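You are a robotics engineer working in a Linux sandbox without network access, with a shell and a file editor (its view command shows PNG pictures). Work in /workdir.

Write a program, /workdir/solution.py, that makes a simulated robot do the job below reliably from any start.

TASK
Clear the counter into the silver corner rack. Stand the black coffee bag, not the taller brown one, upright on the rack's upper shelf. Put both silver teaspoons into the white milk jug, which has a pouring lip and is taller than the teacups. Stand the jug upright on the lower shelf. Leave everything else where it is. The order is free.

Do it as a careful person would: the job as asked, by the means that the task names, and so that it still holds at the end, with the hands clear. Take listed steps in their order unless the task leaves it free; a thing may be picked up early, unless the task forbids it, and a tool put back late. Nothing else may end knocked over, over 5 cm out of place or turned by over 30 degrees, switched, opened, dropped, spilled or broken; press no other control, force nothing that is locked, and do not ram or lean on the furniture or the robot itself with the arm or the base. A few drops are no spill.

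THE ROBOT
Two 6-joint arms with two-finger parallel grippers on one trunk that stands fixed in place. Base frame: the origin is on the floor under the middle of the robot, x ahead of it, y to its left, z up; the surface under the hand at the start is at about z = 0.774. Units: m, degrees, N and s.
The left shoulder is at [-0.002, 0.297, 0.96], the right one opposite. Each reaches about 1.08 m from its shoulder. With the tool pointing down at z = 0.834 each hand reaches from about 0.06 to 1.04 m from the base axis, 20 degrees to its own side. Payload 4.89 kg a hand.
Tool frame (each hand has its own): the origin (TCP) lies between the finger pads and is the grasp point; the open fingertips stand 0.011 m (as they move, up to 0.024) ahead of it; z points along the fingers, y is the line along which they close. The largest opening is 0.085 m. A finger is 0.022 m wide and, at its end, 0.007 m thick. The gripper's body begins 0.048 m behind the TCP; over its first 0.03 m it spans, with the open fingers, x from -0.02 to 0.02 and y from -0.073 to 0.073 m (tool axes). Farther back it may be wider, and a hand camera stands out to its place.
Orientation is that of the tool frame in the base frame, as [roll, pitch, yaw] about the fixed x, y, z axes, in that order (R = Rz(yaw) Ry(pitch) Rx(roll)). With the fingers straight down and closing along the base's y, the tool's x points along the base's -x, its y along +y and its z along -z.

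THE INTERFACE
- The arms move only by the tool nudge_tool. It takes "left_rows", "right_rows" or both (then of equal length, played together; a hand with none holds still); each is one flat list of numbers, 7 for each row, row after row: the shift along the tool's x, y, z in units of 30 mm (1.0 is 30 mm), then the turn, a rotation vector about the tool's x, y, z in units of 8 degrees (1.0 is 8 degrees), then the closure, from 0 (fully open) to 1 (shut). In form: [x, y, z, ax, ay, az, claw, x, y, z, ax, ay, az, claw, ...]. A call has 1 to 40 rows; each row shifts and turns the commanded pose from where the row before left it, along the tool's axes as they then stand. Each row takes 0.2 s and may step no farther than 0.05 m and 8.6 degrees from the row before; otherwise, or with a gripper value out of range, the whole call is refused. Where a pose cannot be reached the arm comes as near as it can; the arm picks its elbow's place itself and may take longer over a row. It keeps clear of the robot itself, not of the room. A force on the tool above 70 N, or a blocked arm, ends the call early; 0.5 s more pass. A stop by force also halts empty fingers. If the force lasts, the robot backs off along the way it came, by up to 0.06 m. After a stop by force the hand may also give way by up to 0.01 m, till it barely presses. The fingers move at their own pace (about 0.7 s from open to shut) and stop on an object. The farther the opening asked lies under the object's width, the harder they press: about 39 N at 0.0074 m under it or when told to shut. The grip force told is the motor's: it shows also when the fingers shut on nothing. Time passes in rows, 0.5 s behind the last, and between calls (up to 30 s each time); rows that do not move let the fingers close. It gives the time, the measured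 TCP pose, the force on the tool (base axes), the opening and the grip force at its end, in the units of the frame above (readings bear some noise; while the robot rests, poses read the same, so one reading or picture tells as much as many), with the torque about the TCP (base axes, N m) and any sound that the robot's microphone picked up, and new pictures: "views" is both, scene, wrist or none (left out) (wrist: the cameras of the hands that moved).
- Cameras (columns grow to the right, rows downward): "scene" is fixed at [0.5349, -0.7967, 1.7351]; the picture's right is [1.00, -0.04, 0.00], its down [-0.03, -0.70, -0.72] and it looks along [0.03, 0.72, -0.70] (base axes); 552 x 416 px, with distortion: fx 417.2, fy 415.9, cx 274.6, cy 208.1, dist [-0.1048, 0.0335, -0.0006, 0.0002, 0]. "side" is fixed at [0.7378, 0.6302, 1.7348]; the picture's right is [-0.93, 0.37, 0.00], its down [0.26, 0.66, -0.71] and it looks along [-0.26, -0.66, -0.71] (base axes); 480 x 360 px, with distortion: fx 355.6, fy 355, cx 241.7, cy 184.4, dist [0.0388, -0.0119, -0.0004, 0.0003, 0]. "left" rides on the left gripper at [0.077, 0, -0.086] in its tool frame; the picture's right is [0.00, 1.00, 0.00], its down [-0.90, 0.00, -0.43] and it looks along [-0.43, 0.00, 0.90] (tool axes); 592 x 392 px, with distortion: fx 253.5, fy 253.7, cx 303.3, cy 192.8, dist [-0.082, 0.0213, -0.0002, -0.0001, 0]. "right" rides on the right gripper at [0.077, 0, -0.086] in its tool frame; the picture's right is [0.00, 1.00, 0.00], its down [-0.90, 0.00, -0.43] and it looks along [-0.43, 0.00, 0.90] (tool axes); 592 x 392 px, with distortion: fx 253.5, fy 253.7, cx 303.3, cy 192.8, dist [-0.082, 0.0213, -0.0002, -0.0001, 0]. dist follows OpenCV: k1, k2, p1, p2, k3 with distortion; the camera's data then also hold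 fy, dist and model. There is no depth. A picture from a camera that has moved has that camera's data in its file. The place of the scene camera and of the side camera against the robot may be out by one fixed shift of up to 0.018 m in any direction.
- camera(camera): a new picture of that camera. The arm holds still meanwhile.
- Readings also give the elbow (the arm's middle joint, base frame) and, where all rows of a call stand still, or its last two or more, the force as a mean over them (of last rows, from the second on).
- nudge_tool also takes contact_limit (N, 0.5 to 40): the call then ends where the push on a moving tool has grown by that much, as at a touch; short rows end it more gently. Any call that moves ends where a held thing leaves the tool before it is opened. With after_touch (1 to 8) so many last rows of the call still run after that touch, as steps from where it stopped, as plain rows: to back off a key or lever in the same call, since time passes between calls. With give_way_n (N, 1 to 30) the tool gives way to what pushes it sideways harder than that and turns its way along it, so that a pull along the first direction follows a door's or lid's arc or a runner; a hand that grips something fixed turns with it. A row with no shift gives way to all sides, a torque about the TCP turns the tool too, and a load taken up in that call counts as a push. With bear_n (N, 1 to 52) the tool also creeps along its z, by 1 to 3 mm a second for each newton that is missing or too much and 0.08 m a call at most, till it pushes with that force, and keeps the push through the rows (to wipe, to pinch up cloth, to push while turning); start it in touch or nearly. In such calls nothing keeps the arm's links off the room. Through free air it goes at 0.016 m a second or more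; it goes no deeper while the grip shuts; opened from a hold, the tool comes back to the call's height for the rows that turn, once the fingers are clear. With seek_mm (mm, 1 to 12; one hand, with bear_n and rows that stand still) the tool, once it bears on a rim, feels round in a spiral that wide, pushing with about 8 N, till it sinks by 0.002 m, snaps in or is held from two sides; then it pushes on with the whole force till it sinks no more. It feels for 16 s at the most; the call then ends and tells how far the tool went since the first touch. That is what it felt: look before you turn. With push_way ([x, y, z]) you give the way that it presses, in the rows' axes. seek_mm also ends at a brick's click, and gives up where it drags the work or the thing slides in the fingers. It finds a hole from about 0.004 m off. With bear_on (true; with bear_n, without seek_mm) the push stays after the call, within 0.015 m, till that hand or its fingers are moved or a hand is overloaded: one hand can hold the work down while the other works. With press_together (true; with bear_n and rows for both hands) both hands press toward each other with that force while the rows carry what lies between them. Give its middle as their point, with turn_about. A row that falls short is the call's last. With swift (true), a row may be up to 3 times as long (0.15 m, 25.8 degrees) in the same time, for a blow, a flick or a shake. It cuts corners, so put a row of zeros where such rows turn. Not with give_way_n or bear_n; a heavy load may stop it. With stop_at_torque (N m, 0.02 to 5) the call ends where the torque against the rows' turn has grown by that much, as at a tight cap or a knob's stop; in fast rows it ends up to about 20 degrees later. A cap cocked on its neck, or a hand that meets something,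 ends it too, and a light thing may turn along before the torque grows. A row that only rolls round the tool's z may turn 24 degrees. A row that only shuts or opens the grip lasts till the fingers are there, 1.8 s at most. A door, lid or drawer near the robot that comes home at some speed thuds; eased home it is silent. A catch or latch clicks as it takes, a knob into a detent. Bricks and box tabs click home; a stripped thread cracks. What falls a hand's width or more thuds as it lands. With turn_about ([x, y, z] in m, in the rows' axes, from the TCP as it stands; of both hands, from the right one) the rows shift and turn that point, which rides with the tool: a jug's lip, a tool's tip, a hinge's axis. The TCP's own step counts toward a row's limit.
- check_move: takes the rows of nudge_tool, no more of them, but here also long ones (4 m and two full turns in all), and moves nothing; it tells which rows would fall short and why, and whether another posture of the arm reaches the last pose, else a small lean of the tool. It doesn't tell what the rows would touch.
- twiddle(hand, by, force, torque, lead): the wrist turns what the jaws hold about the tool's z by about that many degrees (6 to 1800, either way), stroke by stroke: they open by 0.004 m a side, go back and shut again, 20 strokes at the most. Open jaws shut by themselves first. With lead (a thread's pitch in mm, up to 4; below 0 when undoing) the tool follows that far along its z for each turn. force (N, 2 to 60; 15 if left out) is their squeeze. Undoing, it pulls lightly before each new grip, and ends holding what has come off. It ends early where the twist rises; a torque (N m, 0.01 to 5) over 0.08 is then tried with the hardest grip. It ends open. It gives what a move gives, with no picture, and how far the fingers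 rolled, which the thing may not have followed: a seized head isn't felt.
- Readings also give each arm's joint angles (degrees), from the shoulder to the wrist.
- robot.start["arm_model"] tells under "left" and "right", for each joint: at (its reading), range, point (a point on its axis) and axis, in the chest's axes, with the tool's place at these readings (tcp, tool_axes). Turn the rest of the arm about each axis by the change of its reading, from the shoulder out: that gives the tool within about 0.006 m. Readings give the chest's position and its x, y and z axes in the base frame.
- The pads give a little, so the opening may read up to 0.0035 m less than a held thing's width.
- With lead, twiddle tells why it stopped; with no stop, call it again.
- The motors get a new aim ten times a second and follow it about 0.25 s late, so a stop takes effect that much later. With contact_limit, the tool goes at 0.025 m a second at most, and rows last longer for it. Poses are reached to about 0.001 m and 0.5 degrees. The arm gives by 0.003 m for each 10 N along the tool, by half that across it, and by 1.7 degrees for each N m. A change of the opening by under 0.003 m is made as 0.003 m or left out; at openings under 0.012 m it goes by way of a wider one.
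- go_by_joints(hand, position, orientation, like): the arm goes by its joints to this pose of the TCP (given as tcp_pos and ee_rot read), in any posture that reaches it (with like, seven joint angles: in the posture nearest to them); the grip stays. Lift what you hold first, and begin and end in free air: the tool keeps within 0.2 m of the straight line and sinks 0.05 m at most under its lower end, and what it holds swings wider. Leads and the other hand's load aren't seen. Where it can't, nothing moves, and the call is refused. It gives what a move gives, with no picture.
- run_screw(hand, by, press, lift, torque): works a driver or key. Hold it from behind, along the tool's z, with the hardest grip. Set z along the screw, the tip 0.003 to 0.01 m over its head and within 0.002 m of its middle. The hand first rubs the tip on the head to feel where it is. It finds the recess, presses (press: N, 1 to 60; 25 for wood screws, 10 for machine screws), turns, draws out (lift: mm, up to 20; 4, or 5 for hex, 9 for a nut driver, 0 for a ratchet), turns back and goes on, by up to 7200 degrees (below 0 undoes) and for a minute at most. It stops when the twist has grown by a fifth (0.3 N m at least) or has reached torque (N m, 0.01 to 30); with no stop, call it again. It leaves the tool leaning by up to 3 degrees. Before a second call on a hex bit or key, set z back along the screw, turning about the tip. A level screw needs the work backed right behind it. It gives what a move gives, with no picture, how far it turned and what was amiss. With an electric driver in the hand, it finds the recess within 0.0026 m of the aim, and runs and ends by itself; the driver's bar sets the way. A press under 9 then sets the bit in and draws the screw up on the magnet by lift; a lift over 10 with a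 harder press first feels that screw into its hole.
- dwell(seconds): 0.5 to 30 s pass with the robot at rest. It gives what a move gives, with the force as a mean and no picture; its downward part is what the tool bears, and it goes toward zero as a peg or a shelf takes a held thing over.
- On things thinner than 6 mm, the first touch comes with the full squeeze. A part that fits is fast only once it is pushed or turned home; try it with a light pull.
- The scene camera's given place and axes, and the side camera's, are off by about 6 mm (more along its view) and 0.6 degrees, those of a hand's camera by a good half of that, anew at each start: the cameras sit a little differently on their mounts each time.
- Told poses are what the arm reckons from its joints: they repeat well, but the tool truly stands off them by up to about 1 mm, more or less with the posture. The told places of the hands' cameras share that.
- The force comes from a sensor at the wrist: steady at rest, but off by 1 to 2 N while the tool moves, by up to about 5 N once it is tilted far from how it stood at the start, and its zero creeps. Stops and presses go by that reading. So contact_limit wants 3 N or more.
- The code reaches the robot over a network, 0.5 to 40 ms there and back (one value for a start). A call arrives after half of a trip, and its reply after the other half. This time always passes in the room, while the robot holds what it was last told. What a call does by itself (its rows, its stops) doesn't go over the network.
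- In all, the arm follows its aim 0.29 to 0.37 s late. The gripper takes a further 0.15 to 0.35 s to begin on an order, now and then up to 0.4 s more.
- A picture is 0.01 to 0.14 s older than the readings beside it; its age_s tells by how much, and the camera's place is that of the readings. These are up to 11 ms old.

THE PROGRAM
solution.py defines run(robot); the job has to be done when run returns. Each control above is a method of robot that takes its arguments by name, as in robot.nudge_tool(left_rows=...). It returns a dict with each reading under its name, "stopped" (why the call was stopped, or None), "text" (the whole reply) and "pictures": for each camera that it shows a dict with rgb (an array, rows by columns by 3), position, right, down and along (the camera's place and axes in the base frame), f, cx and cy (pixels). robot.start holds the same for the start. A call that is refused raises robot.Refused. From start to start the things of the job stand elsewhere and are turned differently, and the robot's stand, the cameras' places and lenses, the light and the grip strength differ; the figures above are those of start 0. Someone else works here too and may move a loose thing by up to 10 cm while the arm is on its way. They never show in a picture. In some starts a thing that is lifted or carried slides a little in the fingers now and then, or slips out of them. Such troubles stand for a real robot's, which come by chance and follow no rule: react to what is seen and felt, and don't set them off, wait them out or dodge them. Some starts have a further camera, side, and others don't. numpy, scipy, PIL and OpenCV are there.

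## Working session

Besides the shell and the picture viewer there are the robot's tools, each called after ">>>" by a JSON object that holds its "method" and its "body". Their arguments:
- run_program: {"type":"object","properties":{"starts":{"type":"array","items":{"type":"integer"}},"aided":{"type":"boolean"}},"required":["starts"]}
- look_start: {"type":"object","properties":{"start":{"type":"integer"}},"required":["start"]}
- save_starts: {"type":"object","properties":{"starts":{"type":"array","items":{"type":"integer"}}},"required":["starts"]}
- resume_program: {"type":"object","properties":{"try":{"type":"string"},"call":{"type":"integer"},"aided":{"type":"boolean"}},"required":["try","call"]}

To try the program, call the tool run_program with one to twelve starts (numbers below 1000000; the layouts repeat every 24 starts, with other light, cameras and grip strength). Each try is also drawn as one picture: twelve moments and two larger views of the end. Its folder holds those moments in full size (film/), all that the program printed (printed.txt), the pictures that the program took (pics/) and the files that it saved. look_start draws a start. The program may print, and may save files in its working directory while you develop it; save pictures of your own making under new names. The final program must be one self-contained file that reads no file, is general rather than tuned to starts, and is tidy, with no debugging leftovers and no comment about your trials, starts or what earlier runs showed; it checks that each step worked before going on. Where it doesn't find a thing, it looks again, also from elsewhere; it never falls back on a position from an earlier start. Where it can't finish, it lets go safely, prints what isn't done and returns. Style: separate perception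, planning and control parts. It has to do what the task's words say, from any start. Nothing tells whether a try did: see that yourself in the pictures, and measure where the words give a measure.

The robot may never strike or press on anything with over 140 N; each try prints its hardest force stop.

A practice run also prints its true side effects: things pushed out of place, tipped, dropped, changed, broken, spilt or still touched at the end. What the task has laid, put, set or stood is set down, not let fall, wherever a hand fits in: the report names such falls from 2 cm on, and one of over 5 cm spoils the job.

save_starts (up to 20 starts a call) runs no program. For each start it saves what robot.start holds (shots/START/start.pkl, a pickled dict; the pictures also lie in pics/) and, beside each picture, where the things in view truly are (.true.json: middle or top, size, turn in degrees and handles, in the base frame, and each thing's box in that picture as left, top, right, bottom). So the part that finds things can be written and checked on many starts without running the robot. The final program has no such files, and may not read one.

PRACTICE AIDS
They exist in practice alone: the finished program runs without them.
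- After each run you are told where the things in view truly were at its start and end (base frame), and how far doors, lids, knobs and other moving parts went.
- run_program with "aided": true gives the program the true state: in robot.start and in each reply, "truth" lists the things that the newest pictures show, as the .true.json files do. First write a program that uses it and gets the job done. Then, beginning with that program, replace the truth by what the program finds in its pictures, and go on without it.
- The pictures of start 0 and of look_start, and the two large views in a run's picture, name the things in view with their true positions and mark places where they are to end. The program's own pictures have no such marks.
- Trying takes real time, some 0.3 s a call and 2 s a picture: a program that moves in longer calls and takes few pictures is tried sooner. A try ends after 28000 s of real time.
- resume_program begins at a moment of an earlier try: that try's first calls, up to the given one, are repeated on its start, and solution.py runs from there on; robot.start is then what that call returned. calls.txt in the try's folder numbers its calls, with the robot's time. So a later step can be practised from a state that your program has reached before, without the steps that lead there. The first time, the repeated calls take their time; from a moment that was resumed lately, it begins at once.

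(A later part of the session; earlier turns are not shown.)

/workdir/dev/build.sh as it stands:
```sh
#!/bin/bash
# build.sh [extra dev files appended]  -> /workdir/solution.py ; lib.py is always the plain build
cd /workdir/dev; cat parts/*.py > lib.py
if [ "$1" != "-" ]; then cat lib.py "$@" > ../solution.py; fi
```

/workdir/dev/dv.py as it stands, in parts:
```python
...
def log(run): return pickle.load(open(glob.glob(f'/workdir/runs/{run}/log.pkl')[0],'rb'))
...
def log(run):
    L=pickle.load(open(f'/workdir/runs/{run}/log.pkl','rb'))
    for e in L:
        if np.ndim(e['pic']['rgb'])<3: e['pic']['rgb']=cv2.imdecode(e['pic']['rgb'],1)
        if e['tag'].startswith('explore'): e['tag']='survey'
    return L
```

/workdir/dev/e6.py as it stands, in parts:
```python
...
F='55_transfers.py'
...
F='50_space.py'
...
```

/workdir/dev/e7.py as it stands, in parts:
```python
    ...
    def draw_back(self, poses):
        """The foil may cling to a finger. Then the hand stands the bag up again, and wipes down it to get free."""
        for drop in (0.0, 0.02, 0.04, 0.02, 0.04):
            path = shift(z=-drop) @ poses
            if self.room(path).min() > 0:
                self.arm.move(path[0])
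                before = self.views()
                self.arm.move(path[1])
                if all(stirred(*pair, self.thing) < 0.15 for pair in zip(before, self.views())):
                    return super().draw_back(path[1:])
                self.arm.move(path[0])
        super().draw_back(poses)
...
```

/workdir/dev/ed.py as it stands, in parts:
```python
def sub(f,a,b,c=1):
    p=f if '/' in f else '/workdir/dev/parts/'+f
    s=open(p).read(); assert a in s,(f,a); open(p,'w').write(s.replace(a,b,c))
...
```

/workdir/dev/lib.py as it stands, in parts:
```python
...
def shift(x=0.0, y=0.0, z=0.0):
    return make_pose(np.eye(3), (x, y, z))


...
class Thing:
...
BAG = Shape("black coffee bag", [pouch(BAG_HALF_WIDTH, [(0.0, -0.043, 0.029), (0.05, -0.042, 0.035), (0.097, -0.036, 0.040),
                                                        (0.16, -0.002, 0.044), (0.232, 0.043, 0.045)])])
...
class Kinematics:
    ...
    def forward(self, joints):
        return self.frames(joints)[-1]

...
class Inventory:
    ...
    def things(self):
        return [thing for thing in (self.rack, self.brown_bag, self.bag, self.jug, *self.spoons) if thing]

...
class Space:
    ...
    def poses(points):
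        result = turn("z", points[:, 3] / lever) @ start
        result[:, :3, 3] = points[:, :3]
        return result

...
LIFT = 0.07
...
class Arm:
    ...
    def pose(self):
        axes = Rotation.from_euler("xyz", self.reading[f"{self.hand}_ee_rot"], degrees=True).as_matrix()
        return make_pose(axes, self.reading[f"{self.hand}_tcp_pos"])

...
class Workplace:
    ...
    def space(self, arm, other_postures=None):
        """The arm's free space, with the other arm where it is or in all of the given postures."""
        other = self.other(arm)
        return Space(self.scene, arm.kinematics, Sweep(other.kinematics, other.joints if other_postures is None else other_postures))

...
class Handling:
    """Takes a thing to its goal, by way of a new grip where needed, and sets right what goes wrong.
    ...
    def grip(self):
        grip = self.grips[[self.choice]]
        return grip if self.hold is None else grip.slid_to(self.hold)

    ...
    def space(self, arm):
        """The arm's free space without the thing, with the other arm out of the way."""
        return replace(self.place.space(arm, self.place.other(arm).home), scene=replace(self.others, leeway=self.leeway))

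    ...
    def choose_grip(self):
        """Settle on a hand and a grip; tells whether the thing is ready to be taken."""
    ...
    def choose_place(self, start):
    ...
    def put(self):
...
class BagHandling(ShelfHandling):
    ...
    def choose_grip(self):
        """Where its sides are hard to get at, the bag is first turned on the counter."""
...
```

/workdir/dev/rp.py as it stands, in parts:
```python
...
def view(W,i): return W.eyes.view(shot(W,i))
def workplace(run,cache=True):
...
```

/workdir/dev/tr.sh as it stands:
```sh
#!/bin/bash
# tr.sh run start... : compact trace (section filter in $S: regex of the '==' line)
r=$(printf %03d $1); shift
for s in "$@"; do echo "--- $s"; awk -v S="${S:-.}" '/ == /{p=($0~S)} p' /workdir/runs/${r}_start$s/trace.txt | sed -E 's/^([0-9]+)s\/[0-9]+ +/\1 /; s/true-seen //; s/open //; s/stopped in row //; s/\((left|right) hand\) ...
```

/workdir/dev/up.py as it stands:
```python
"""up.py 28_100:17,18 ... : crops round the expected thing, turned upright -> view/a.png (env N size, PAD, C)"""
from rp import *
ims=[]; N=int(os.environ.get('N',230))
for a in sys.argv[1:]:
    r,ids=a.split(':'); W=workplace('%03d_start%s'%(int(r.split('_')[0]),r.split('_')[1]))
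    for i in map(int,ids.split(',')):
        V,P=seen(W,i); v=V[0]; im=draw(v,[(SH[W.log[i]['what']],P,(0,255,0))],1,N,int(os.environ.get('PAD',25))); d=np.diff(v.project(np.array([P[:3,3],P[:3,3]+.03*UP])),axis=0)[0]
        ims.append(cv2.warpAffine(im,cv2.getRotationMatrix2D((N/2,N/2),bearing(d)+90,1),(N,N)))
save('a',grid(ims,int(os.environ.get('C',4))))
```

```bash
cd /workdir/dev; sed -i "s#'/workdir/dev/parts/'+f#'/workdir/dev/parts/'+f.removesuffix('.py')+'.py'#" ed.py; python e7.py; ./build.sh -; export OMP_NUM_THREADS=1; cat > t52.py <<'E'
from rp import *
for base,run in (('028_start100','029_start100'),('028_start100','032_start100'),('027_start21','033_start21'),('014_start7','034_start7')):
    W=workplace(base); bag=Thing(BAG,[e for e in W.log if e['tag']=='inspect'][0]['expect']); W.log=log(run)
    V=[view(W,i) for i in range(len(W.log))]
    print(run,[round(float(stirred(a,b,bag)),2) for a,b in zip(V,V[1:])])
E
python t52.py; cat t41.py; sed -n 1,230p parts/50_space.py
```

```text
029_start100 [0.22, 0.0, 0.0, 0.0, 0.0]
032_start100 [0.13, 0.06, 0.15, 0.12, 0.17, 0.09, 0.0]
033_start21 [0.1, 0.0, 0.31, 0.29, 0.15, 0.32, 0.06, 0.06]
034_start7 [0.16, 0.0, 0.37, 0.41, 0.26, 0.46, 0.38]
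from rp import *
G=bag_grips(); print(len(G.poses))
def desc(p): return (int(np.sign(p[0,3])),round(np.degrees(np.arccos(-p[2,2]))),'up' if p[2,0]>0 else 'dn')
for n in range(24):
    W=true_workplace(n)
    h=BagHandling(W,W.found.bag); sp={k:h.space(a) for k,a in W.arms.items()}; R=inv(W.found.rack.pose); L=R@h.thing.pose; goal=h.goal()
    t=plan_transfer(sp,G,on_counter(h.thing.pose),goal); out=''
    if t.cost>4:
        t0=time.time(); p=plan_push(sp,G,on_counter(h.thing.pose),goal); out=f'PUSH {p.cost:.1f} {p.hand} t{time.time()-t0:.0f}'
        if p.hand: T=inv(h.thing.pose)@p.path[4]; out+=f' at {apply(T,(0,0,.024))[:2].round(3)} slant {180-tilt(T):.0f} -> {bearing((R@p.result)[:3,0]):.0f}'
    print(n,L[:2,3].round(2),round(bearing(L[:3,0])),t.hand and t.hand[0],round(t.cost,1),t.hand and desc(G.poses[t.grip]),out)

# =============================================================================
# Planning: free space, paths and viewpoints
# =============================================================================

WANTED_ROOM = 0.035


@dataclass
class Scene:
    """What is known of the room."""
    counter: float = ROUGH_COUNTER_HEIGHT
    wall: np.ndarray = None          # a pose on the wall whose x axis points into it
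    things: list = field(default_factory=list)
    clutter: DistanceField = None    # to whatever else stands on the counter
    spots: np.ndarray = None         # places with bare counter all round
    leeway: float = 0.0              # how much smaller the clutter is taken to be than it seems

    def without(self, *things):
        return replace(self, things=[thing for thing in self.things if thing not in things])

    def distance(self, points):
        """The distance to the nearest obstacle other than the counter's top."""
        x, y, z = np.moveaxis(points, -1, 0)
        beam = np.maximum(x - 0.17, z - 0.80)
        mast = np.hypot(x + 0.06, y) - 0.07
        result = np.minimum(np.minimum(beam, mast), FAR)
        if self.wall is not None:
            result = np.minimum(result, (self.wall[:3, 3] - points) @ self.wall[:3, 0])
        if self.clutter is not None:
            low = z < self.counter + 0.2
            result[low] = np.minimum(result[low], self.clutter(points[low]) + self.leeway)
        for thing in self.things:
            result = np.minimum(result, thing.distance(points))
        return result


class Sweep:
    """The room that an arm takes up in some postures."""

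    def __init__(self, arm, postures):
        postures = np.reshape(postures, (-1, 6))
        centres, radii = arm.balls(postures[~np.isnan(postures).any(1)], MAX_OPENING)
        sizes = np.ceil(radii / 0.02) * 0.02
        self.trees = {size: KDTree(centres[:, sizes == size].reshape(-1, 3)) for size in np.unique(sizes)}

    def distance(self, points):
        return np.min([tree.query(points, distance_upper_bound=0.3)[0] - size for size, tree in self.trees.items()], axis=0)


@dataclass
class Space:
    """The scene as one arm meets it, with the other arm standing still."""
    scene: Scene
    arm: Kinematics
    other: Sweep = None
    wary: bool = False    # a load is not carried over the clutter

    def replacing(self, thing, *others):
        return replace(self, scene=replace(self.scene, things=[*self.scene.without(thing).things, *others]))

    def room(self, joints, opening, load=None):
        """The least clearance of the arm, and of a load's points (tool frame), for an array of postures."""
        result = np.full(joints.shape[:-1], -1.0)
        valid = ~np.isnan(joints).any(-1)
        postures = joints[valid]
        if len(postures):
            batches = np.array_split(postures, len(postures) // 200 + 1)
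            result[valid] = np.concatenate([self._room(batch, opening, load) for batch in batches])
        return result

    def _room(self, joints, opening, load):
        centres, radii = self.arm.balls(joints, opening)
        room = self.scene.distance(centres)
        room = np.where(room < FAR, room - radii, FAR)
        above = centres[..., 2] - self.scene.counter - radii
        above[:, PADS] += 0.02

        def some(which):
            return centres[:, which], radii[which]

        room = np.min([np.minimum(room, above).min(1),
                       ball_gap(*some(HAND_BODY), *some(LINKS)),
                       ball_gap(*some(CAMERA), *some(WRIST)),
                       ball_gap(*some(slice(LINKS.start)), self.arm.base[None, :3, 3], np.array([0.195]))], axis=0)
        if self.other is not None:
            room = np.minimum(room, (self.other.distance(centres[:, PADS.stop::2]) - radii[PADS.stop::2]).min(1) - 0.06)
        if load is not None:
            points = apply(self.arm.forward(joints), load)
            room = np.minimum(room, np.minimum(self.scene.distance(points), points[..., 2] - self.scene.counter + 0.01).min(1))
            if self.wary:
                points[..., 2] = self.scene.counter + 0.01
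                room = np.minimum(room, self.scene.clutter(points).min(1) + 0.015)
        return room


def ball_gap(centres, radii, other_centres, other_radii):
    """The least gap between two sets of balls, for an array of such sets."""
    between = centres[..., :, None, :] - other_centres[..., None, :, :]
    return (np.sqrt(np.einsum("...i,...i", between, between)) - radii[:, None] - other_radii).min((-1, -2))


def find_path(start, goal, room, low, high):
    """Waypoints from start to goal that keep clear, or None (two random trees, then shortcuts).

    The coordinates are scaled to act like metres; room(points) gives the clearance at each.
    """
    ends = np.array([start, goal])
    end_room = room(ends)
    rng = np.random.default_rng(0)

    def free(a, b):
        points = np.linspace(a, b, int(norm(b - a) / 0.012) + 2)
        eased = (end_room - 0.004 + 0.12 * norm(points[:, None] - ends, axis=2)).min(1)
        return bool((room(points) >= np.minimum(eased, WANTED_ROOM)).all())

    def grow(tree, target, reach):
        route = min(tree, key=lambda route: norm(route[-1] - target))
        way = target - route[-1]
        point = route[-1] + way * min(1.0, reach / max(norm(way), 1e-9))
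        if not free(route[-1], point):
            return False
        tree.append(route + [point])
        return True

    if end_room.min() <= -1.0:
        return None
    if free(start, goal):
        return [start, goal]
    trees = [[start]], [[goal]]
    for attempt in range(1200):
        one, two = trees[attempt % 2], trees[1 - attempt % 2]
        target = rng.uniform(low, high) if attempt % 4 < 2 else rng.normal(one[rng.integers(len(one))][-1], 0.05)
        if grow(one, np.clip(target, low, high), rng.choice([0.05, 0.12, 0.25])) and grow(two, one[-1][-1], np.inf):
            break
    else:
        return None
    path = trees[0][-1] + trees[1][-1][-2::-1]
    for _ in range(12):
        for i in range(len(path) - 2, 0, -1):
            if free(path[i - 1], path[i + 1]):
                del path[i]
                continue
            between = path[i - 1] + rng.uniform() * (path[i + 1] - path[i - 1])
            point = path[i] + rng.uniform(0.0, 0.6, len(start)) * (between - path[i])
            if free(path[i - 1], point) and free(point, path[i + 1]):
                path[i] = point
    return path


JOINT_LEVERS = np.radians([0.7, 0.7, 0.5, 0.3, 0.3, 0.12])


def plan_travel(space, start, goal, opening, load=None):
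    """Legs of tool poses that take the arm from one posture to another, or None."""
    if np.isnan([start, goal]).any():
        return None
    low = np.maximum(np.minimum(start, goal) - 35, space.arm.limits[:, 0])
    high = np.minimum(np.maximum(start, goal) + 35, space.arm.limits[:, 1])
    path = find_path(start * JOINT_LEVERS, goal * JOINT_LEVERS, lambda points: space.room(points / JOINT_LEVERS, opening, load),
                     low * JOINT_LEVERS, high * JOINT_LEVERS)
    return path and [space.arm.forward(np.linspace(a, b, int(norm(b - a) / 0.01) + 2) / JOINT_LEVERS)
                     for a, b in zip(path, path[1:])]


def plan_level_carry(space, start, goal, opening, load):
    """Legs of tool poses from start to goal that turn a load about the vertical alone, or None."""
    lever = math.radians(0.2)
    joints = space.arm.inverse(np.array([start, goal]))
    if np.isnan(joints).any():
        return None
    change = goal[:3, :3] @ start[:3, :3].T
    swing = (joints[1] - joints[0]) @ (1, 0, 0, 0, 0, -1) * space.arm.mirror[1, 1]
    yaw = swing + wrap(bearing((change[0, 0] + change[1, 1], change[1, 0] - change[0, 1])) - swing)

    def poses(points):
        result = turn("z", points[:, 3] / lever) @ start
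        result[:, :3, 3] = points[:, :3]
        return result

    ends = np.array([np.r_[start[:3, 3], 0.0], np.r_[goal[:3, 3], yaw * lever]])
    path = find_path(*ends, lambda points: space.room(space.arm.inverse(poses(points)), opening, load),
                     ends.min(0) - (0.2, 0.2, 0.0, 0.1), ends.max(0) + (0.2, 0.2, 0.15, 0.1))
    if path is None:
        return None
    legs = [poses(np.linspace(a, b, int(norm(b - a) / 0.01) + 2)) for a, b in zip(path, path[1:])]
    return legs + [glide(legs[-1][-1], goal)]


def aim_camera(target, azimuth, slant, distance, roll):
    """Tool poses that show the target in the part of the picture that the fingers leave free."""
    back = np.zeros(np.shape(distance) + (4, 4)) + np.eye(4)
    back[..., 2, 3] = -distance
    towards = shift(*target) @ turn("z", azimuth) @ turn("y", 180.0 + slant)
    return towards @ back @ turn("z", roll) @ turn("x", -13.0) @ inv(HAND_CAMERA)


@dataclass
class Sight:
    """What a camera is to see, and from where at best."""
    marks: np.ndarray
    distance: float
    slant: float              # from the vertical
    subjects: tuple = ()      # the things that the marks lie in
    shunned: tuple = ()       # points from whose direction not to look
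    screen: Sweep = None      # what will come to stand in the way


def plan_viewpoints(space, joints, opening, sight):
    """(cost, posture) for the best few looks."""
    target = sight.marks.mean(0)
    options = lattice(np.arange(0.0, 360.0, 15.0), np.arange(5.0, 80.0, 12.0), sight.distance * np.array([1.0, 1.25, 1.6]),
                      np.arange(0.0, 360.0, 90.0)).reshape(-1, 4)
    tools = aim_camera(target, *options.T)
    postures = space.arm.inverse(tools)
    keep = space.room(postures, opening) > 0.03
    options, postures, eyes = options[keep], postures[keep], (tools[keep] @ HAND_CAMERA)[:, :3, 3]
    rays = sight.marks[:, None] + np.linspace(0.05, 0.95, 60)[:, None] * (eyes[:, None, None] - sight.marks[:, None])
    hidden = replace(space.scene.without(*sight.subjects), clutter=None).distance(rays).min(-1) < 0.004
    centres, radii = space.arm.balls(postures, opening)
    hidden |= ball_gap(rays[:, :, ::4], np.zeros(1), centres[:, None, LINKS], radii[LINKS]) < 0.0
    if sight.screen is not None:
        hidden |= sight.screen.distance(rays[:, :, ::4]).min(-1) < 0.0
    cost = (5 * hidden.mean(-1) + np.abs(options[:, 1] - sight.slant) / 25 + 2 * (options[:, 2] / sight.distance - 1)
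            + norm((postures - joints) * JOINT_LEVERS, axis=1) + 0.5 * space.arm.strain(postures))
    for point in sight.shunned:
        apart = np.degrees(np.arccos(np.clip(unit(eyes - target) @ unit(point - target), -1, 1)))
        cost += 3 * np.clip(1 - apart / 55, 0, 1)
    return [(cost[i], postures[i]) for i in np.argsort(cost)[:3]]
```

```bash
cd /workdir/dev; sed -i 's/stirred(\*pair, self.thing) < 0.15/stirred(*pair, self.thing) < 0.1/' parts/80_job.py; ./build.sh -; export OMP_NUM_THREADS=1; cat t51.py; cat > t53.py <<'E'
from rp import *
import lib
for name in ('plan_level_carry','plan_travel'):
    def w(space,*a,f=getattr(lib,name)):
        t=time.time(); r=f(space,*a); print('W' if space.wary else 'p',r and len(r),f'{time.time()-t:.0f}s',end='; '); return r
    setattr(lib,name,w)
for run in sys.argv[1:]:
    W=workplace(run); F=W.found; print('\n',run,end=' ')
    for a in W.arms.values(): W.robot.put(a.hand,a.kinematics.forward(a.home),.085); a.reading=dict(W.robot.r)
    for H,t in ((BagHandling,F.bag),(SpoonHandling,F.spoons[0]),(SpoonHandling,F.spoons[1]),(JugHandling,F.jug)):
        h=H(W,t); t0=time.time()
        try:
            Handling.choose_grip(h); h.hold=h.grip.poses[0]; print('|',H.__name__[0],f'{time.time()-t0:.0f}s',end=' ')
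            spot,legs=h.choose_place(shift(z=LIFT)@t.pose@h.hold)
        except Trouble as e: print('TROUBLE',e,end=' ')
        W.scene.things.remove(t)
E
(python t41.py > /tmp/t41.txt 2>&1 &) ; python t53.py 028_start{96,100,102,106,107,108} 027_start{8,20}; echo; cat /tmp/t41.txt
```

```text
from rp import *
W=workplace('028_start100'); i=[i for i,e in enumerate(W.log) if e['what']=='teaspoon'][-1]; V,P=seen(W,i)
th=Thing(SPOON,P); W.scene.things=[t for t in W.scene.things if t.shape is not SPOON]+[th]; h=SpoonHandling(W,th); sp,G,src,goal=h.problem()
print((W.scene.clutter(apply(P,[(x,0,.005) for x in(-.07,-.05,-.026,-.005,.015,.05)]))*1e3).round(),[taking(s,G,src).min() for s in sp.values()])
c=W.scene.clutter; idx=np.argwhere(c.values<=0); pts=c.origin+c.step*idx; pts=pts[norm(pts-P[:3,3],axis=1)<.15]; im=draw(V[0],[(SPOON,P,(0,255,0))],2)
top=pts[np.r_[np.diff(pts[:,2])<=0,True]]
for p in V[0].project(top): cv2.circle(im,tuple(np.int32(p*2).tolist()),1,(255,0,0),-1)
x,y=np.int32(V[0].project(P[:3,3])*2); save('a',im[max(y-150,0):y+150,x-180:x+180])

 028_start96 | B 1s W 3 0s; | S 2s W 1 0s; | S 0s W 3 0s; | J 0s W 4 0s; 
 028_start100 | B 0s W 4 1s; | S 0s W 2 0s; | S 2s W 1 0s; | J 2s W 4 0s; 
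 028_start102 | B 0s W None 4s; p 3 0s; | S 0s W 2 0s; | S 0s W 2 0s; | J 1s W None 3s; p 2 0s; 
 028_start106 | B 0s W 3 0s; | S 3s W 1 0s; | S 1s W 1 0s; | J 2s W 8 3s; 
 028_start107 | B 0s W 4 0s; | S 0s W 3 0s; | S 0s W 3 0s; | J 2s W 3 0s; 
 028_start108 | B 0s W 4 0s; | S 0s W 2 0s; | S 4s W 1 0s; | J 1s W 4 0s; 
 027_start8 | B 0s W None 3s; p None 4s; W 4 0s; | S 0s W 3 0s; | S 0s W 3 0s; | J 1s W 2 0s; 
 027_start20 | B 0s W None 3s; p None 4s; W 4 0s; | S 1s W 1 0s; | S 0s W 2 0s; | J 1s W 3 0s; 
63
0 [-0.05 -0.32] 27 r 1.1 (-1, 58, 'up') 
1 [ 0.09 -0.29] -90 None inf None PUSH 4.3 right t12 at [ 0.066 -0.034] slant 55 -> -160
2 [-0.04 -0.45] -78 r 7.6 (-1, 47, 'dn') PUSH 2.2 right t10 at [-0.066  0.025] slant 40 -> -98
3 [-0.05 -0.27] 135 r 2.2 (1, 52, 'up') 
4 [ 0.01 -0.26] -176 r 1.9 (1, 58, 'dn') 
5 [-0.05 -0.29] -59 r 4.8 (-1, 47, 'dn') PUSH 1.3 right t11 at [ 0.066 -0.034] slant 40 -> -129
6 [-0.04 -0.33] 3 r 1.9 (-1, 58, 'dn') 
7 [-0.02 -0.25] 165 r 1.6 (1, 58, 'dn') 
8 [ 0.04 -0.25] 134 r 7.6 (1, 47, 'up') PUSH 1.7 right t6 at [0.066 0.025] slant 40 -> 174
9 [-0.02 -0.3 ] 95 None inf None PUSH 1.3 right t11 at [-0.066  0.025] slant 40 -> 45
10 [-0.01 -0.27] 21 r 1.4 (-1, 58, 'dn') 
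11 [ 0.06 -0.25] 56 r 3.9 (-1, 58, 'up') 
12 [ 0.01 -0.25] 53 r 1.6 (-1, 58, 'dn') 
13 [ 0.07 -0.25] 60 r 7.4 (-1, 47, 'up') PUSH 2.1 right t12 at [-0.066  0.025] slant 40 -> 40
14 [-0.03 -0.24] -175 r 1.4 (1, 58, 'dn') 
15 [-0.04 -0.29] 168 r 1.5 (1, 58, 'dn') 
16 [ 0.06 -0.25] 37 r 1.4 (-1, 58, 'up') 
17 [-0.03 -0.29] 168 r 1.4 (1, 58, 'dn') 
18 [ 0.04 -0.28] 14 r 1.6 (-1, 58, 'dn') 
19 [ 0.05 -0.23] -2 r 1.9 (-1, 58, 'dn') 
20 [ 0.03 -0.3 ] 165 r 1.6 (1, 58, 'up') 
21 [-0.03 -0.35] -93 None inf None PUSH 1.4 right t10 at [ 0.066 -0.026] slant 40 -> -143
22 [ 0.06 -0.31] 22 r 4.3 (-1, 58, 'dn') PUSH 1.9 right t12 at [-0.066  0.025] slant 40 -> -18
23 [-0.04 -0.3 ] -101 r 2.8 (1, 58, 'up') 
```

```bash
cd /workdir/dev
./build.sh tracing.py
```

```text
(no output)
```

>>> {"method": "run_program", "body": {"starts": [113,114,115,118,119,100,107,121,117,104], "aided": true}}

```text
start 113: the program ran to its end; ended at 667 s after 270 calls; force stops 0; side effects: none; picture: runs/035_start113/film.png
truly, at the start (base frame, m): coffee bag middle [0.804, -0.376, 0.886], turned 164.0 degrees; corner rack upper shelf top [0.853, -0.09, 1.034], turned -94.0 degrees; teaspoon middle [0.296, -0.046, 0.778], turned -113.0 degrees; milk jug middle [0.497, 0.016, 0.82], turned -117.0 degrees; teaspoon middle [0.373, 0.437, 0.778], turned -13.0 degrees; corner rack lower shelf top [0.853, -0.09, 0.784], turned -94.0 degrees
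truly, at the end (base frame, m): coffee bag middle [0.863, -0.101, 1.148]; corner rack upper shelf top [0.853, -0.09, 1.034], turned -94.0 degrees; teaspoon middle [0.829, -0.108, 0.858], turned 172.0 degrees; milk jug middle [0.83, -0.099, 0.834], turned 24.0 degrees; teaspoon middle [0.825, -0.103, 0.856], turned -172.0 degrees; corner rack lower shelf top [0.853, -0.09, 0.784], turned -94.0 degrees
truly, parts that move: kitchen scale tare button slides from 0 (shut) to 2 (open) mm: -0 at the start, -0 to -0 on the way, -0 at the end
Done: the black coffee bag on the upper shelf.
Done: the first teaspoon in the jug.
Done: the second teaspoon in the jug.
milk jug: there is no way to its place
milk jug: stopped in row 7 (left hand): the force on the tool changed by as much as was asked; the commanded pose now lies on the row's line, as far along as the tool got
milk jug: there is no way to its place
milk jug: stopped in row 7 (left hand): the force on the tool changed by as much as was asked; the commanded pose now lies on the row's line, as far along as the tool got
milk jug: stopped in row 1 (left hand): the force on the tool changed by as much as was asked; the commanded pose now lies on the row's line, as far along as the tool got
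Done: the jug on the lower shelf.

start 114: the program ran to its end; ended at 568 s after 246 calls; force stops 0; side effects: none; picture: runs/035_start114/film.png
truly, at the start (base frame, m): coffee bag middle [0.906, -0.371, 0.897], turned 12.0 degrees; corner rack upper shelf top [0.874, -0.085, 1.045], turned -92.0 degrees; teaspoon middle [0.284, -0.255, 0.788], turned 13.0 degrees; milk jug middle [0.592, 0.018, 0.831], turned -106.0 degrees; teaspoon middle [0.334, 0.197, 0.788], turned 29.0 degrees; corner rack lower shelf top [0.874, -0.085, 0.795], turned -92.0 degrees
truly, at the end (base frame, m): coffee bag middle [0.861, -0.069, 1.159]; corner rack upper shelf top [0.874, -0.085, 1.045], turned -92.0 degrees; teaspoon middle [0.849, -0.103, 0.867], turned -174.0 degrees; milk jug middle [0.853, -0.095, 0.845], turned 28.0 degrees; teaspoon middle [0.852, -0.096, 0.869], turned -162.0 degrees; corner rack lower shelf top [0.874, -0.085, 0.795], turned -92.0 degrees
truly, parts that move: kitchen scale tare button slides from 0 (shut) to 2 (open) mm: -0 at the start, -0 to -0 on the way, -0 at the end
Done: the black coffee bag on the upper shelf.
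teaspoon: the fingers missed it
teaspoon: the fingers missed it
Done: the first teaspoon in the jug.
Done: the second teaspoon in the jug.
Done: the jug on the lower shelf.

start 115: the program ran to its end; ended at 408 s after 177 calls; force stops 0; side effects: none; picture: runs/035_start115/film.png
truly, at the start (base frame, m): coffee bag middle [0.952, -0.128, 0.89], turned 3.0 degrees; corner rack upper shelf top [0.882, 0.091, 1.037], turned -85.0 degrees; teaspoon middle [0.396, -0.207, 0.781], turned 12.0 degrees; milk jug middle [0.594, 0.111, 0.824], turned 72.0 degrees; teaspoon middle [0.365, 0.169, 0.781], turned -167.0 degrees; corner rack lower shelf top [0.882, 0.091, 0.787], turned -85.0 degrees
truly, at the end (base frame, m): coffee bag middle [0.863, 0.105, 1.151]; corner rack upper shelf top [0.882, 0.091, 1.037], turned -85.0 degrees; teaspoon middle [0.846, 0.032, 0.862], turned 120.0 degrees; milk jug middle [0.853, 0.07, 0.837], turned 76.0 degrees; teaspoon middle [0.866, 0.051, 0.862], turned -172.0 degrees; corner rack lower shelf top [0.882, 0.091, 0.787], turned -85.0 degrees
Done: the black coffee bag on the upper shelf.
Done: the first teaspoon in the jug.
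Done: the second teaspoon in the jug.
Done: the jug on the lower shelf.

start 118: the program ran to its end; ended at 694 s after 307 calls; force stops 0; side effects: none; picture: runs/035_start118/film.png
truly, at the start (base frame, m): coffee bag middle [0.935, -0.26, 0.892], turned 24.0 degrees; corner rack upper shelf top [0.869, 0.043, 1.04], turned -88.0 degrees; teaspoon middle [0.308, -0.262, 0.783], turned 171.0 degrees; milk jug middle [0.621, 0.156, 0.826], turned 121.0 degrees; teaspoon middle [0.414, 0.169, 0.783], turned -34.0 degrees; corner rack lower shelf top [0.869, 0.043, 0.79], turned -88.0 degrees
truly, at the end (base frame, m): coffee bag middle [0.841, 0.064, 1.153]; corner rack upper shelf top [0.869, 0.043, 1.04], turned -88.0 degrees; teaspoon middle [0.831, -0.008, 0.86], turned 92.0 degrees; milk jug middle [0.833, 0.024, 0.84], turned 92.0 degrees; teaspoon middle [0.837, -0.017, 0.864], turned 87.0 degrees; corner rack lower shelf top [0.869, 0.043, 0.79], turned -88.0 degrees
truly, parts that move: kitchen scale tare button slides from 0 (shut) to 2 (open) mm: -0 at the start, -0 to -0 on the way, -0 at the end
Done: the black coffee bag on the upper shelf.
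teaspoon: stopped in row 14 (right hand): the held thing left the tool; the commanded pose is now the measured one
teaspoon: stopped in row 15 (right hand): the held thing left the tool; the commanded pose is now the measured one
teaspoon: stopped in row 7 (right hand): the held thing left the tool; the commanded pose is now the measured one
teaspoon: stopped in row 10 (left hand): the held thing left the tool; the commanded pose is now the measured one
Done: the first teaspoon in the jug.
Done: the second teaspoon in the jug.
Done: the jug on the lower shelf.

start 119: the program ran to its end; ended at 437 s after 186 calls; force stops 0; side effects: none; picture: runs/035_start119/film.png
truly, at the start (base frame, m): coffee bag middle [0.828, -0.394, 0.893], turned -104.0 degrees; corner rack upper shelf top [0.882, -0.092, 1.041], turned -93.0 degrees; teaspoon middle [0.417, 0.012, 0.784], turned -61.0 degrees; milk jug middle [0.597, -0.044, 0.827], turned 177.0 degrees; teaspoon middle [0.503, 0.192, 0.784], turned 77.0 degrees; corner rack lower shelf top [0.882, -0.092, 0.791], turned -93.0 degrees
truly, at the end (base frame, m): coffee bag middle [0.911, -0.12, 1.153]; corner rack upper shelf top [0.882, -0.092, 1.041], turned -93.0 degrees; teaspoon middle [0.86, -0.118, 0.866], turned -147.0 degrees; milk jug middle [0.848, -0.108, 0.841], turned 78.0 degrees; teaspoon middle [0.85, -0.142, 0.865], turned 142.0 degrees; corner rack lower shelf top [0.882, -0.092, 0.791], turned -93.0 degrees
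truly, parts that move: kitchen scale tare button slides from 0 (shut) to 2 (open) mm: -0 at the start, -0 to -0 on the way, -0 at the end
Done: the black coffee bag on the upper shelf.
Done: the first teaspoon in the jug.
Done: the second teaspoon in the jug.
Done: the jug on the lower shelf.

start 100: the program ran to its end; ended at 423 s after 177 calls; force stops 0; side effects: none; picture: runs/035_start100/film.png
truly, at the start (base frame, m): coffee bag middle [0.856, -0.315, 0.893], turned -179.0 degrees; corner rack upper shelf top [0.861, -0.055, 1.04], turned -93.0 degrees; teaspoon middle [0.327, -0.291, 0.784], turned -127.0 degrees; milk jug middle [0.483, -0.058, 0.827], turned 88.0 degrees; teaspoon middle [0.413, 0.117, 0.784], turned -40.0 degrees; corner rack lower shelf top [0.861, -0.055, 0.79], turned -93.0 degrees
truly, at the end (base frame, m): coffee bag middle [0.868, -0.07, 1.154]; corner rack upper shelf top [0.861, -0.055, 1.04], turned -93.0 degrees; teaspoon middle [0.824, -0.091, 0.865], turned 51.0 degrees; milk jug middle [0.851, -0.064, 0.84], turned 39.0 degrees; teaspoon middle [0.825, -0.082, 0.861], turned 38.0 degrees; corner rack lower shelf top [0.861, -0.055, 0.79], turned -93.0 degrees
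Done: the black coffee bag on the upper shelf.
Done: the first teaspoon in the jug.
Done: the second teaspoon in the jug.
Done: the jug on the lower shelf.

start 107: the program ran to its end; ended at 568 s after 259 calls; force stops 0; side effects: none; picture: runs/035_start107/film.png
truly, at the start (base frame, m): coffee bag middle [0.936, -0.311, 0.896], turned 54.0 degrees; corner rack upper shelf top [0.889, -0.056, 1.043], turned -92.0 degrees; teaspoon middle [0.366, -0.136, 0.787], turned -170.0 degrees; milk jug middle [0.631, 0.041, 0.83], turned -21.0 degrees; teaspoon middle [0.466, 0.332, 0.787], turned 149.0 degrees; corner rack lower shelf top [0.889, -0.056, 0.793], turned -92.0 degrees
truly, at the end (base frame, m): coffee bag middle [0.87, -0.079, 1.157]; corner rack upper shelf top [0.889, -0.056, 1.043], turned -92.0 degrees; teaspoon middle [0.857, -0.074, 0.869], turned -99.0 degrees; milk jug middle [0.869, -0.088, 0.843], turned 12.0 degrees; teaspoon middle [0.866, -0.098, 0.867], turned -173.0 degrees; corner rack lower shelf top [0.889, -0.056, 0.793], turned -92.0 degrees
truly, parts that move: kitchen scale tare button slides from 0 (shut) to 2 (open) mm: -0 at the start, -0 to -0 on the way, -0 at the end
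black coffee bag: it has slid in the fingers
Done: the black coffee bag on the upper shelf.
teaspoon: stopped in row 6 (left hand): the held thing left the tool; the commanded pose is now the measured one
teaspoon: stopped in row 12 (right hand): the held thing left the tool; the commanded pose is now the measured one
teaspoon: stopped in row 12 (left hand): the held thing left the tool; the commanded pose is now the measured one
teaspoon: stopped in row 9 (left hand): the held thing left the tool; the commanded pose is now the measured one
Done: the first teaspoon in the jug.
Done: the second teaspoon in the jug.
Done: the jug on the lower shelf.

start 121: the program ran to its end; ended at 810 s after 348 calls; force stops 0; side effects: none; picture: runs/035_start121/film.png
truly, at the start (base frame, m): coffee bag middle [0.941, -0.308, 0.88], turned -92.0 degrees; corner rack upper shelf top [0.86, -0.014, 1.027], turned -92.0 degrees; teaspoon middle [0.357, 0.114, 0.771], turned -117.0 degrees; milk jug middle [0.589, 0.114, 0.814], turned -49.0 degrees; teaspoon middle [0.475, 0.428, 0.771], turned 65.0 degrees; corner rack lower shelf top [0.86, -0.014, 0.777], turned -92.0 degrees
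truly, at the end (base frame, m): coffee bag middle [0.87, -0.026, 1.142]; corner rack upper shelf top [0.86, -0.014, 1.027], turned -92.0 degrees; teaspoon middle [0.812, -0.037, 0.85], turned 44.0 degrees; milk jug middle [0.835, -0.043, 0.827], turned -49.0 degrees; teaspoon middle [0.816, -0.033, 0.849], turned 49.0 degrees; corner rack lower shelf top [0.86, -0.014, 0.777], turned -92.0 degrees
truly, parts that move: kitchen scale tare button slides from 0 (shut) to 2 (open) mm: -0 at the start, -0 to -0 on the way, -0 at the end
Done: the black coffee bag on the upper shelf.
teaspoon: stopped in row 6 (right hand): the held thing left the tool; the commanded pose is now the measured one
teaspoon: stopped in row 6 (left hand): the held thing left the tool; the commanded pose is now the measured one
teaspoon: it is not where it was expected
teaspoon: stopped in row 15 (left hand): the held thing left the tool; the commanded pose is now the measured one
teaspoon: stopped in row 7 (left hand): the held thing left the tool; the commanded pose is now the measured one
Done: the first teaspoon in the jug.
teaspoon: the fingers missed it
teaspoon: stopped in row 10 (left hand): the held thing left the tool; the commanded pose is now the measured one
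Done: the second teaspoon in the jug.
Done: the jug on the lower shelf.

start 117: the program ran to its end; ended at 462 s after 191 calls; force stops 0; side effects: none; picture: runs/035_start117/film.png
truly, at the start (base frame, m): coffee bag middle [0.872, -0.233, 0.891], turned -87.0 degrees; corner rack upper shelf top [0.867, 0.116, 1.039], turned -84.0 degrees; teaspoon middle [0.397, 0.009, 0.782], turned 175.0 degrees; milk jug middle [0.559, 0.085, 0.825], turned 133.0 degrees; teaspoon middle [0.348, 0.457, 0.782], turned 50.0 degrees; corner rack lower shelf top [0.867, 0.116, 0.789], turned -84.0 degrees
truly, at the end (base frame, m): coffee bag middle [0.882, 0.11, 1.152]; corner rack upper shelf top [0.867, 0.116, 1.039], turned -84.0 degrees; teaspoon middle [0.847, 0.066, 0.864], turned 147.0 degrees; milk jug middle [0.836, 0.094, 0.839], turned 78.0 degrees; teaspoon middle [0.846, 0.08, 0.861], turned 178.0 degrees; corner rack lower shelf top [0.867, 0.116, 0.789], turned -84.0 degrees
truly, parts that move: kitchen scale tare button slides from 0 (shut) to 2 (open) mm: -0 at the start, -0 to -0 on the way, -0 at the end
Done: the black coffee bag on the upper shelf.
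Done: the first teaspoon in the jug.
Done: the second teaspoon in the jug.
Done: the jug on the lower shelf.

start 104: the program ran to its end; ended at 601 s after 255 calls; force stops 0; side effects: none; picture: runs/035_start104/film.png
truly, at the start (base frame, m): coffee bag middle [1.014, -0.28, 0.885], turned 140.0 degrees; corner rack upper shelf top [0.949, -0.033, 1.032], turned -84.0 degrees; teaspoon middle [0.434, -0.216, 0.776], turned -9.0 degrees; milk jug middle [0.645, 0.027, 0.819], turned 81.0 degrees; teaspoon middle [0.392, 0.414, 0.776], turned 8.0 degrees; corner rack lower shelf top [0.949, -0.033, 0.782], turned -84.0 degrees
truly, at the end (base frame, m): coffee bag middle [0.965, -0.096, 1.146]; corner rack upper shelf top [0.949, -0.033, 1.032], turned -84.0 degrees; teaspoon middle [0.918, -0.087, 0.854], turned 133.0 degrees; milk jug middle [0.919, -0.058, 0.832], turned 77.0 degrees; teaspoon middle [0.933, -0.076, 0.857], turned 179.0 degrees; corner rack lower shelf top [0.949, -0.033, 0.782], turned -84.0 degrees
truly, parts that move: kitchen scale tare button slides from 0 (shut) to 2 (open) mm: -0 at the start, -0 to -0 on the way, -0 at the end
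Done: the black coffee bag on the upper shelf.
teaspoon: it is not where it was expected
Done: the first teaspoon in the jug.
teaspoon: the fingers missed it
teaspoon: it does not go in
Done: the second teaspoon in the jug.
Done: the jug on the lower shelf.
```

```bash
cd /workdir/dev; cp -r parts parts_v4; grep -h stirred ../runs/035_*/trace.txt | awk '{printf "%s ", $4}'; echo; S=jug ./tr.sh 35 113; S=spoon ./tr.sh 35 114 104 | grep -B4 -A0 TROUBLE; grep -h find_rack ../runs/035_*/trace.txt | cut -c1-90
```

```text
0.00 0.00 0.00 0.00 0.00 0.02 0.02 0.32 0.14 0.15 0.24 0.18 0.04 0.00 
--- 113
340 == milk jug
340 plan right 6.1 [0.75 0.43 -0.5 ]
358 #52 jug 0.49/1.0 moved 7 [-5 -3 -3] yaw 1
361 #53 jug 0.59/1.0 moved 2 [-4 -2 -3] yaw 3
363 #54 jug 0.65/1.0 moved 4 [-2 -1 -3] yaw 2
366 #55 jug 0.58/0.6 moved 2 [-2 -1 -3] yaw -1
367 delivery None
393 TROUBLE there is no way to its place in 
406 #58 find_jugs ['0.51/3.0 [0.506 0.029 0.772] -118']
406 plan left 7.9 [0.75 -0.43 -0.5 ]
424 #59 jug 0.58/1.0 moved 7 [-5 3 -2] yaw -1
426 #60 jug 0.64/1.0 moved 2 [-3 1 -2] yaw -4
428 #61 jug 0.60/0.9 moved 2 [-3 2 -2] yaw -2
430 stop 7 touch [0.8, 0.2, 0.9] 0.0851
430 TROUBLE 7 touchommanded p in take
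448 #64 find_jugs ['0.47/3.0 [0.504 0.028 0.772] -118']
448 plan right 7.9 [0.61 0.61 -0.5 ]
464 #65 jug 0.45/1.0 moved 4 [2 3 -2] yaw -2
466 #66 jug 0.49/1.0 moved 9 [-4 -5 -2] yaw -3
468 #67 jug 0.53/1.0 moved 7 [-2 -3 -2] yaw -2
471 #68 jug 0.51/0.7 moved 8 [-3 -4 -2] yaw -2
473 delivery None
498 TROUBLE there is no way to its place in 
510 #71 find_jugs ['0.52/3.0 [0.504 0.028 0.772] -118']
510 plan left 8.4 [0.75 -0.43 -0.5 ]
526 #72 jug 0.56/1.0 moved 8 [-6 3 -2] yaw -2
528 #73 jug 0.58/1.0 moved 3 [-4 2 -2] yaw -1
530 #74 jug 0.58/0.9 moved 2 [-4 2 -2] yaw -3
533 stop 7 touch [0.5, -0.4, 0.3] 0.0851
533 TROUBLE 7 touchommanded p in take
551 #77 find_jugs ['0.46/3.0 [0.501 0.026 0.772] -118']
551 plan left 8.9 [0.75 -0.43 -0.5 ]
562 #78 jug 0.58/1.0 moved 7 [-5 3 -2] yaw -2
564 #79 jug 0.60/1.0 moved 2 [-4 2 -2] yaw -0
566 #80 jug 0.60/0.9 moved 1 [-4 2 -2] yaw -3
569 stop 1 touch [0.4, -0.5, 0.9] 0.0851
569 TROUBLE 1 touchommanded p in take
587 #83 find_jugs ['0.46/3.0 [0.499 0.024 0.772] -118']
587 plan left 9.4 [0.75 -0.43 -0.5 ]
598 #84 jug 0.60/1.0 moved 7 [-6 4 -2] yaw -2
600 #85 jug 0.61/1.0 moved 3 [-4 1 -2] yaw -4
602 #86 jug 0.59/0.9 moved 3 [-4 1 -2] yaw -3
605 #87 jug 0.59/0.7 moved 1 [-4 2 -2] yaw -2
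607 delivery (([0.815, -0.107, 0.785]), 26, 2)
628 #89 held 0.37/1.1 [1 -0 1 0 1 -0] [-2 1 -2.] yaw -2 tilt 0/2
644 stop 13 touch [-0.1, 1.1, -3.1] 0.0671
644 down dz 2.3 0.0671
650 #91 jug 0.42/1.7 moved 2 [1 -1 -1] yaw -1
667 end
152 #22 spoon 0.77/1.0 moved 0 [1 2 -2] yaw -1
154 #23 spoon 0.75/1.0 moved 0 [2 2 -2] yaw -1
156 #24 spoon 0.64/1.0 moved 1 [0 1 -2] yaw -1
159 stop 11 touch [-0.1, 0.3, 0.5] 0.018
162 TROUBLE the fingers missed it in take
--
255 #37 spoon 0.67/1.0 moved 2 [5 2 -1] yaw -4 tilt 18/0
258 #38 spoon 0.65/1.0 moved 3 [3 2 -1] yaw -4 tilt 18/0
260 #39 spoon 0.62/1.0 moved 4 [1 3 -1] yaw -3 tilt 18/0
262 stop 5 touch [1.3, 0.6, -1.5] 0.0184
264 TROUBLE the fingers missed it in take
--
160 #21 spoon 0.61/0.8 moved 1 [-2 1 -2] yaw -1
162 #22 spoon 0.58/0.8 moved 2 [1 0 -2] yaw -1
164 #23 spoon 0.47/0.8 moved 1 [-0 0 -2] yaw -1
166 #24 spoon 0.39/0.8 moved 3 [1 0 -2] yaw -1
166 TROUBLE it is not where it was expected in take
--
327 #47 spoon 0.76/1.0 moved 1 [0 0 -2] yaw -1
329 #48 spoon 0.71/1.0 moved 1 [1 0 -2] yaw -0
332 #49 spoon 0.64/1.0 moved 2 [-0 0 -2] yaw -0
335 stop 11 touch [-1.7, -1.1, 1.5] 0.0185
337 TROUBLE the fingers missed it in take
--
462 #65 jug 0.57/1.0 moved 1 [2 0 -3] yaw -0
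462 #67 held 0.37/0.8 [1 -0 1 -0 4 0] [-0 -1 1.] yaw -27 tilt 87/81
476 stop 18 touch [-3.8, -2.8, 1.0] 0.0075
478 stop 3 touch [-3.0, -3.1, 0.6] 0.0075
478 TROUBLE it does not go in in set_down
42s/35   find_rack 12 (array([ 0.86 , -0.056,  0.777]), -93.7)
339s/538   find_rack 3 (array([ 0.86 , -0.057,  0.777]), -93.6)
38s/43   find_rack 12 (array([ 0.948, -0.034,  0.771]), -84.3)
524s/776   find_rack 3 (array([ 0.948, -0.035,  0.769]), -84.6)
40s/44   find_rack 12 (array([ 0.89 , -0.057,  0.78 ]), -92.3)
486s/718   find_rack 3 (array([ 0.888, -0.058,  0.78 ]), -92.3)
39s/31   find_rack 12 (array([ 0.851, -0.091,  0.772]), -93.9)
340s/537   find_rack 3 (array([ 0.852, -0.091,  0.771]), -93.8)
39s/33   find_rack 12 (array([ 0.873, -0.085,  0.783]), -92.2)
480s/684   find_rack 3 (array([ 0.873, -0.086,  0.783]), -92.1)
36s/34   find_rack 12 (array([0.88 , 0.09 , 0.774]), -85.0)
330s/532   find_rack 3 (array([0.88 , 0.09 , 0.774]), -85.0)
40s/36   find_rack 12 (array([0.867, 0.116, 0.777]), -84.7)
383s/625   find_rack 3 (array([0.866, 0.115, 0.776]), -84.6)
39s/40   find_rack 12 (array([0.867, 0.042, 0.777]), -88.6)
616s/904   find_rack 3 (array([0.867, 0.042, 0.776]), -88.7)
40s/40   find_rack 12 (array([ 0.882, -0.094,  0.777]), -93.7)
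306s/531   find_rack 3 (array([ 0.881, -0.093,  0.777]), -93.6)
38s/38   find_rack 12 (array([ 0.859, -0.014,  0.764]), -92.5)
729s/989   find_rack 3 (array([ 0.858, -0.014,  0.764]), -92.5)
```

```bash
cd /workdir/dev; grep -c stirred ../runs/035_*/trace.txt | grep -v ':1'; S=bag ./tr.sh 35 107; S=spoon ./tr.sh 35 114 | sed -n 2,32p
```

```text
../runs/035_start118/trace.txt:3
../runs/035_start119/trace.txt:3
--- 107
40 == black coffee bag
40 plan right 4.6 [0.84 -0.15 -0.53]
78 #12 bag 0.61/1.0 moved 3 [-0 0 -1] yaw -0
86 #13 bag 0.64/1.0 moved 2 [-0 1 -1] yaw -0
88 #14 bag 0.71/0.8 moved 2 [-0 1 -1] yaw -0
90 #15 bag 0.60/0.8 moved 14 [-3 6 -3] yaw -3 top 0.229
92 #16 bag 0.60/0.7 moved 14 [-1 4 -4] yaw -3 top 0.227
95 grip 6.0 47 Fz 5.7
95 delivery (([0.89 , -0.057, 1.044]), 73, 4)
104 grip 4.8 47 Fz 0.0
113 grip 3.5 46 Fz 1.4
113 #17 held 0.80/0.9 [-8 -0 11 -0 -26 2] [1 13 0.] yaw 0 tilt None/26 top 0.237
113 TROUBLE it has slid in the fingers in look_ahead
114 grip 3.2 46 Fz 1.6
114 delivery (([0.888, -0.093, 1.044]), 58, 1)
117 grip 3.0 46 Fz 1.7
120 grip 3.5 46 Fz 2.2
120 #18 held 0.84/0.9 [-9 -0 12 1 -26 2] [0 14 1.] yaw 2 tilt None/1 top 0.234
129 stop 18 touch[0.5, -3.3, 4.2] 0.0464
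130 grip 3.2 46 Fz 4.3
130 down dz -3.2 0.0464
135 #20 stirred 0.00
138 #21 bag 0.60/1.0 moved 4 [1 19 -3] yaw -1 top 0.227
134 == teaspoon
134 plan left 11.0 [0.34 0.23 -0.91]
134 plan left 7.3 [-0.26 -0 -0.97]
150 #21 spoon 0.79/1.0 moved 4 [1 2 -2] yaw -0
152 #22 spoon 0.77/1.0 moved 0 [1 2 -2] yaw -1
154 #23 spoon 0.75/1.0 moved 0 [2 2 -2] yaw -1
156 #24 spoon 0.64/1.0 moved 1 [0 1 -2] yaw -1
159 stop 11 touch [-0.1, 0.3, 0.5] 0.018
162 TROUBLE the fingers missed it in take
182 #27 find_spoons ['0.84/3.0 [0.334 0.199 0.783] 28']
182 plan left 11.6 [0.34 0.23 -0.91]
182 plan left 7.4 [-0.26 -0 -0.97]
196 #28 spoon 0.74/1.0 moved 2 [-2 1 -1] yaw -2 tilt 13/0
197 #29 spoon 0.71/1.0 moved 1 [-2 1 -1] yaw -2 tilt 13/0
200 #30 spoon 0.67/1.0 moved 0 [-2 1 -1] yaw -2 tilt 13/0
202 #31 spoon 0.52/1.0 moved 3 [1 0 -1] yaw -1 tilt 13/0
204 stop 10 touch [-0.5, 0.7, 0.2] 0.0184
207 delivery (([0.335, 0.095, 0.783]), -120, 1)
226 #33 held 0.37/1.4 [-1 -0 2 0 -4 0] [0 -0 1.] yaw -1 tilt 87/89
226 #33 held 0.20/1.3 [-1 0 -2 0 3 0] [-5 -5 6.] yaw -18 tilt 87/88
234 stop 11 touch [0.0, -0.2, 0.0] 0.0032
234 down dz 3.8 0.0032
240 #35 spoon 0.44/2.0 moved 3 [1 1 -1] yaw -13 tilt 18/0
240 plan right 5.0 [0.57 -0 -0.82]
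254 #36 spoon 0.55/1.0 moved 5 [5 4 -1] yaw -8 tilt 18/0
255 #37 spoon 0.67/1.0 moved 2 [5 2 -1] yaw -4 tilt 18/0
258 #38 spoon 0.65/1.0 moved 3 [3 2 -1] yaw -4 tilt 18/0
260 #39 spoon 0.62/1.0 moved 4 [1 3 -1] yaw -3 tilt 18/0
262 stop 5 touch [1.3, 0.6, -1.5] 0.0184
264 TROUBLE the fingers missed it in take
286 #42 find_spoons ['0.83/3.0 [0.337 0.099 0.783] -136']
```

```bash
cd /workdir/dev; S=bag ./tr.sh 35 118 119 | grep -E -- '---|plan|push|grip|held|stirred|down|TROU'; S=bag ./tr.sh 35 118 | tail -2;  S=bag ./tr.sh 35 119 | tail -2; export OMP_NUM_THREADS=1; N=220 C=5 python up.py 35_114:24,28,31,36,39 35_113:59,61,74,80 35_104:67
```

```text
--- 118
39 plan right 11.8 [0.84 -0.15 -0.53]
39 push right 3.6 (([0.935, -0.26 ]), 24, array([0.957, -0.254]), -6)
110 plan right 1.5 [0.85 -0.03 -0.53]
146 grip 6.6 38 Fz 4.2
161 grip 5.2 38 Fz -3.5
172 grip 4.8 38 Fz -3.1
172 #22 held 0.62/0.8 [4 -0 9 1 9 -3] [4 6 -4.] yaw -3 tilt None/9 top 0.233
182 grip 4.6 38 Fz -1.0
182 down dz 0.6 0.0376
188 #24 stirred 0.32
194 #26 stirred 0.14
200 #28 stirred 0.15
--- 119
40 plan right 4.5 [-0.84 0.09 -0.53]
95 grip 5.8 47 Fz 4.1
105 grip 4.2 47 Fz -1.5
114 grip 4.2 47 Fz -1.0
114 #17 held 0.75/0.9 [-2 1 13 -1 -9 1] [-1 14 1.] yaw 10 tilt None/9 top 0.237
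125 grip 4.0 47 Fz 2.4
125 down dz -4.8 0.0468
131 #19 stirred 0.24
137 #21 stirred 0.18
143 #23 stirred 0.04
200 #28 stirred 0.15
207 #29 bag 0.28/0.8 moved 16 [10 43 -4] yaw 17 top 0.226
143 #23 stirred 0.04
146 #24 bag 0.49/0.9 moved 15 [3 33 -4] yaw -14 top 0.223
```

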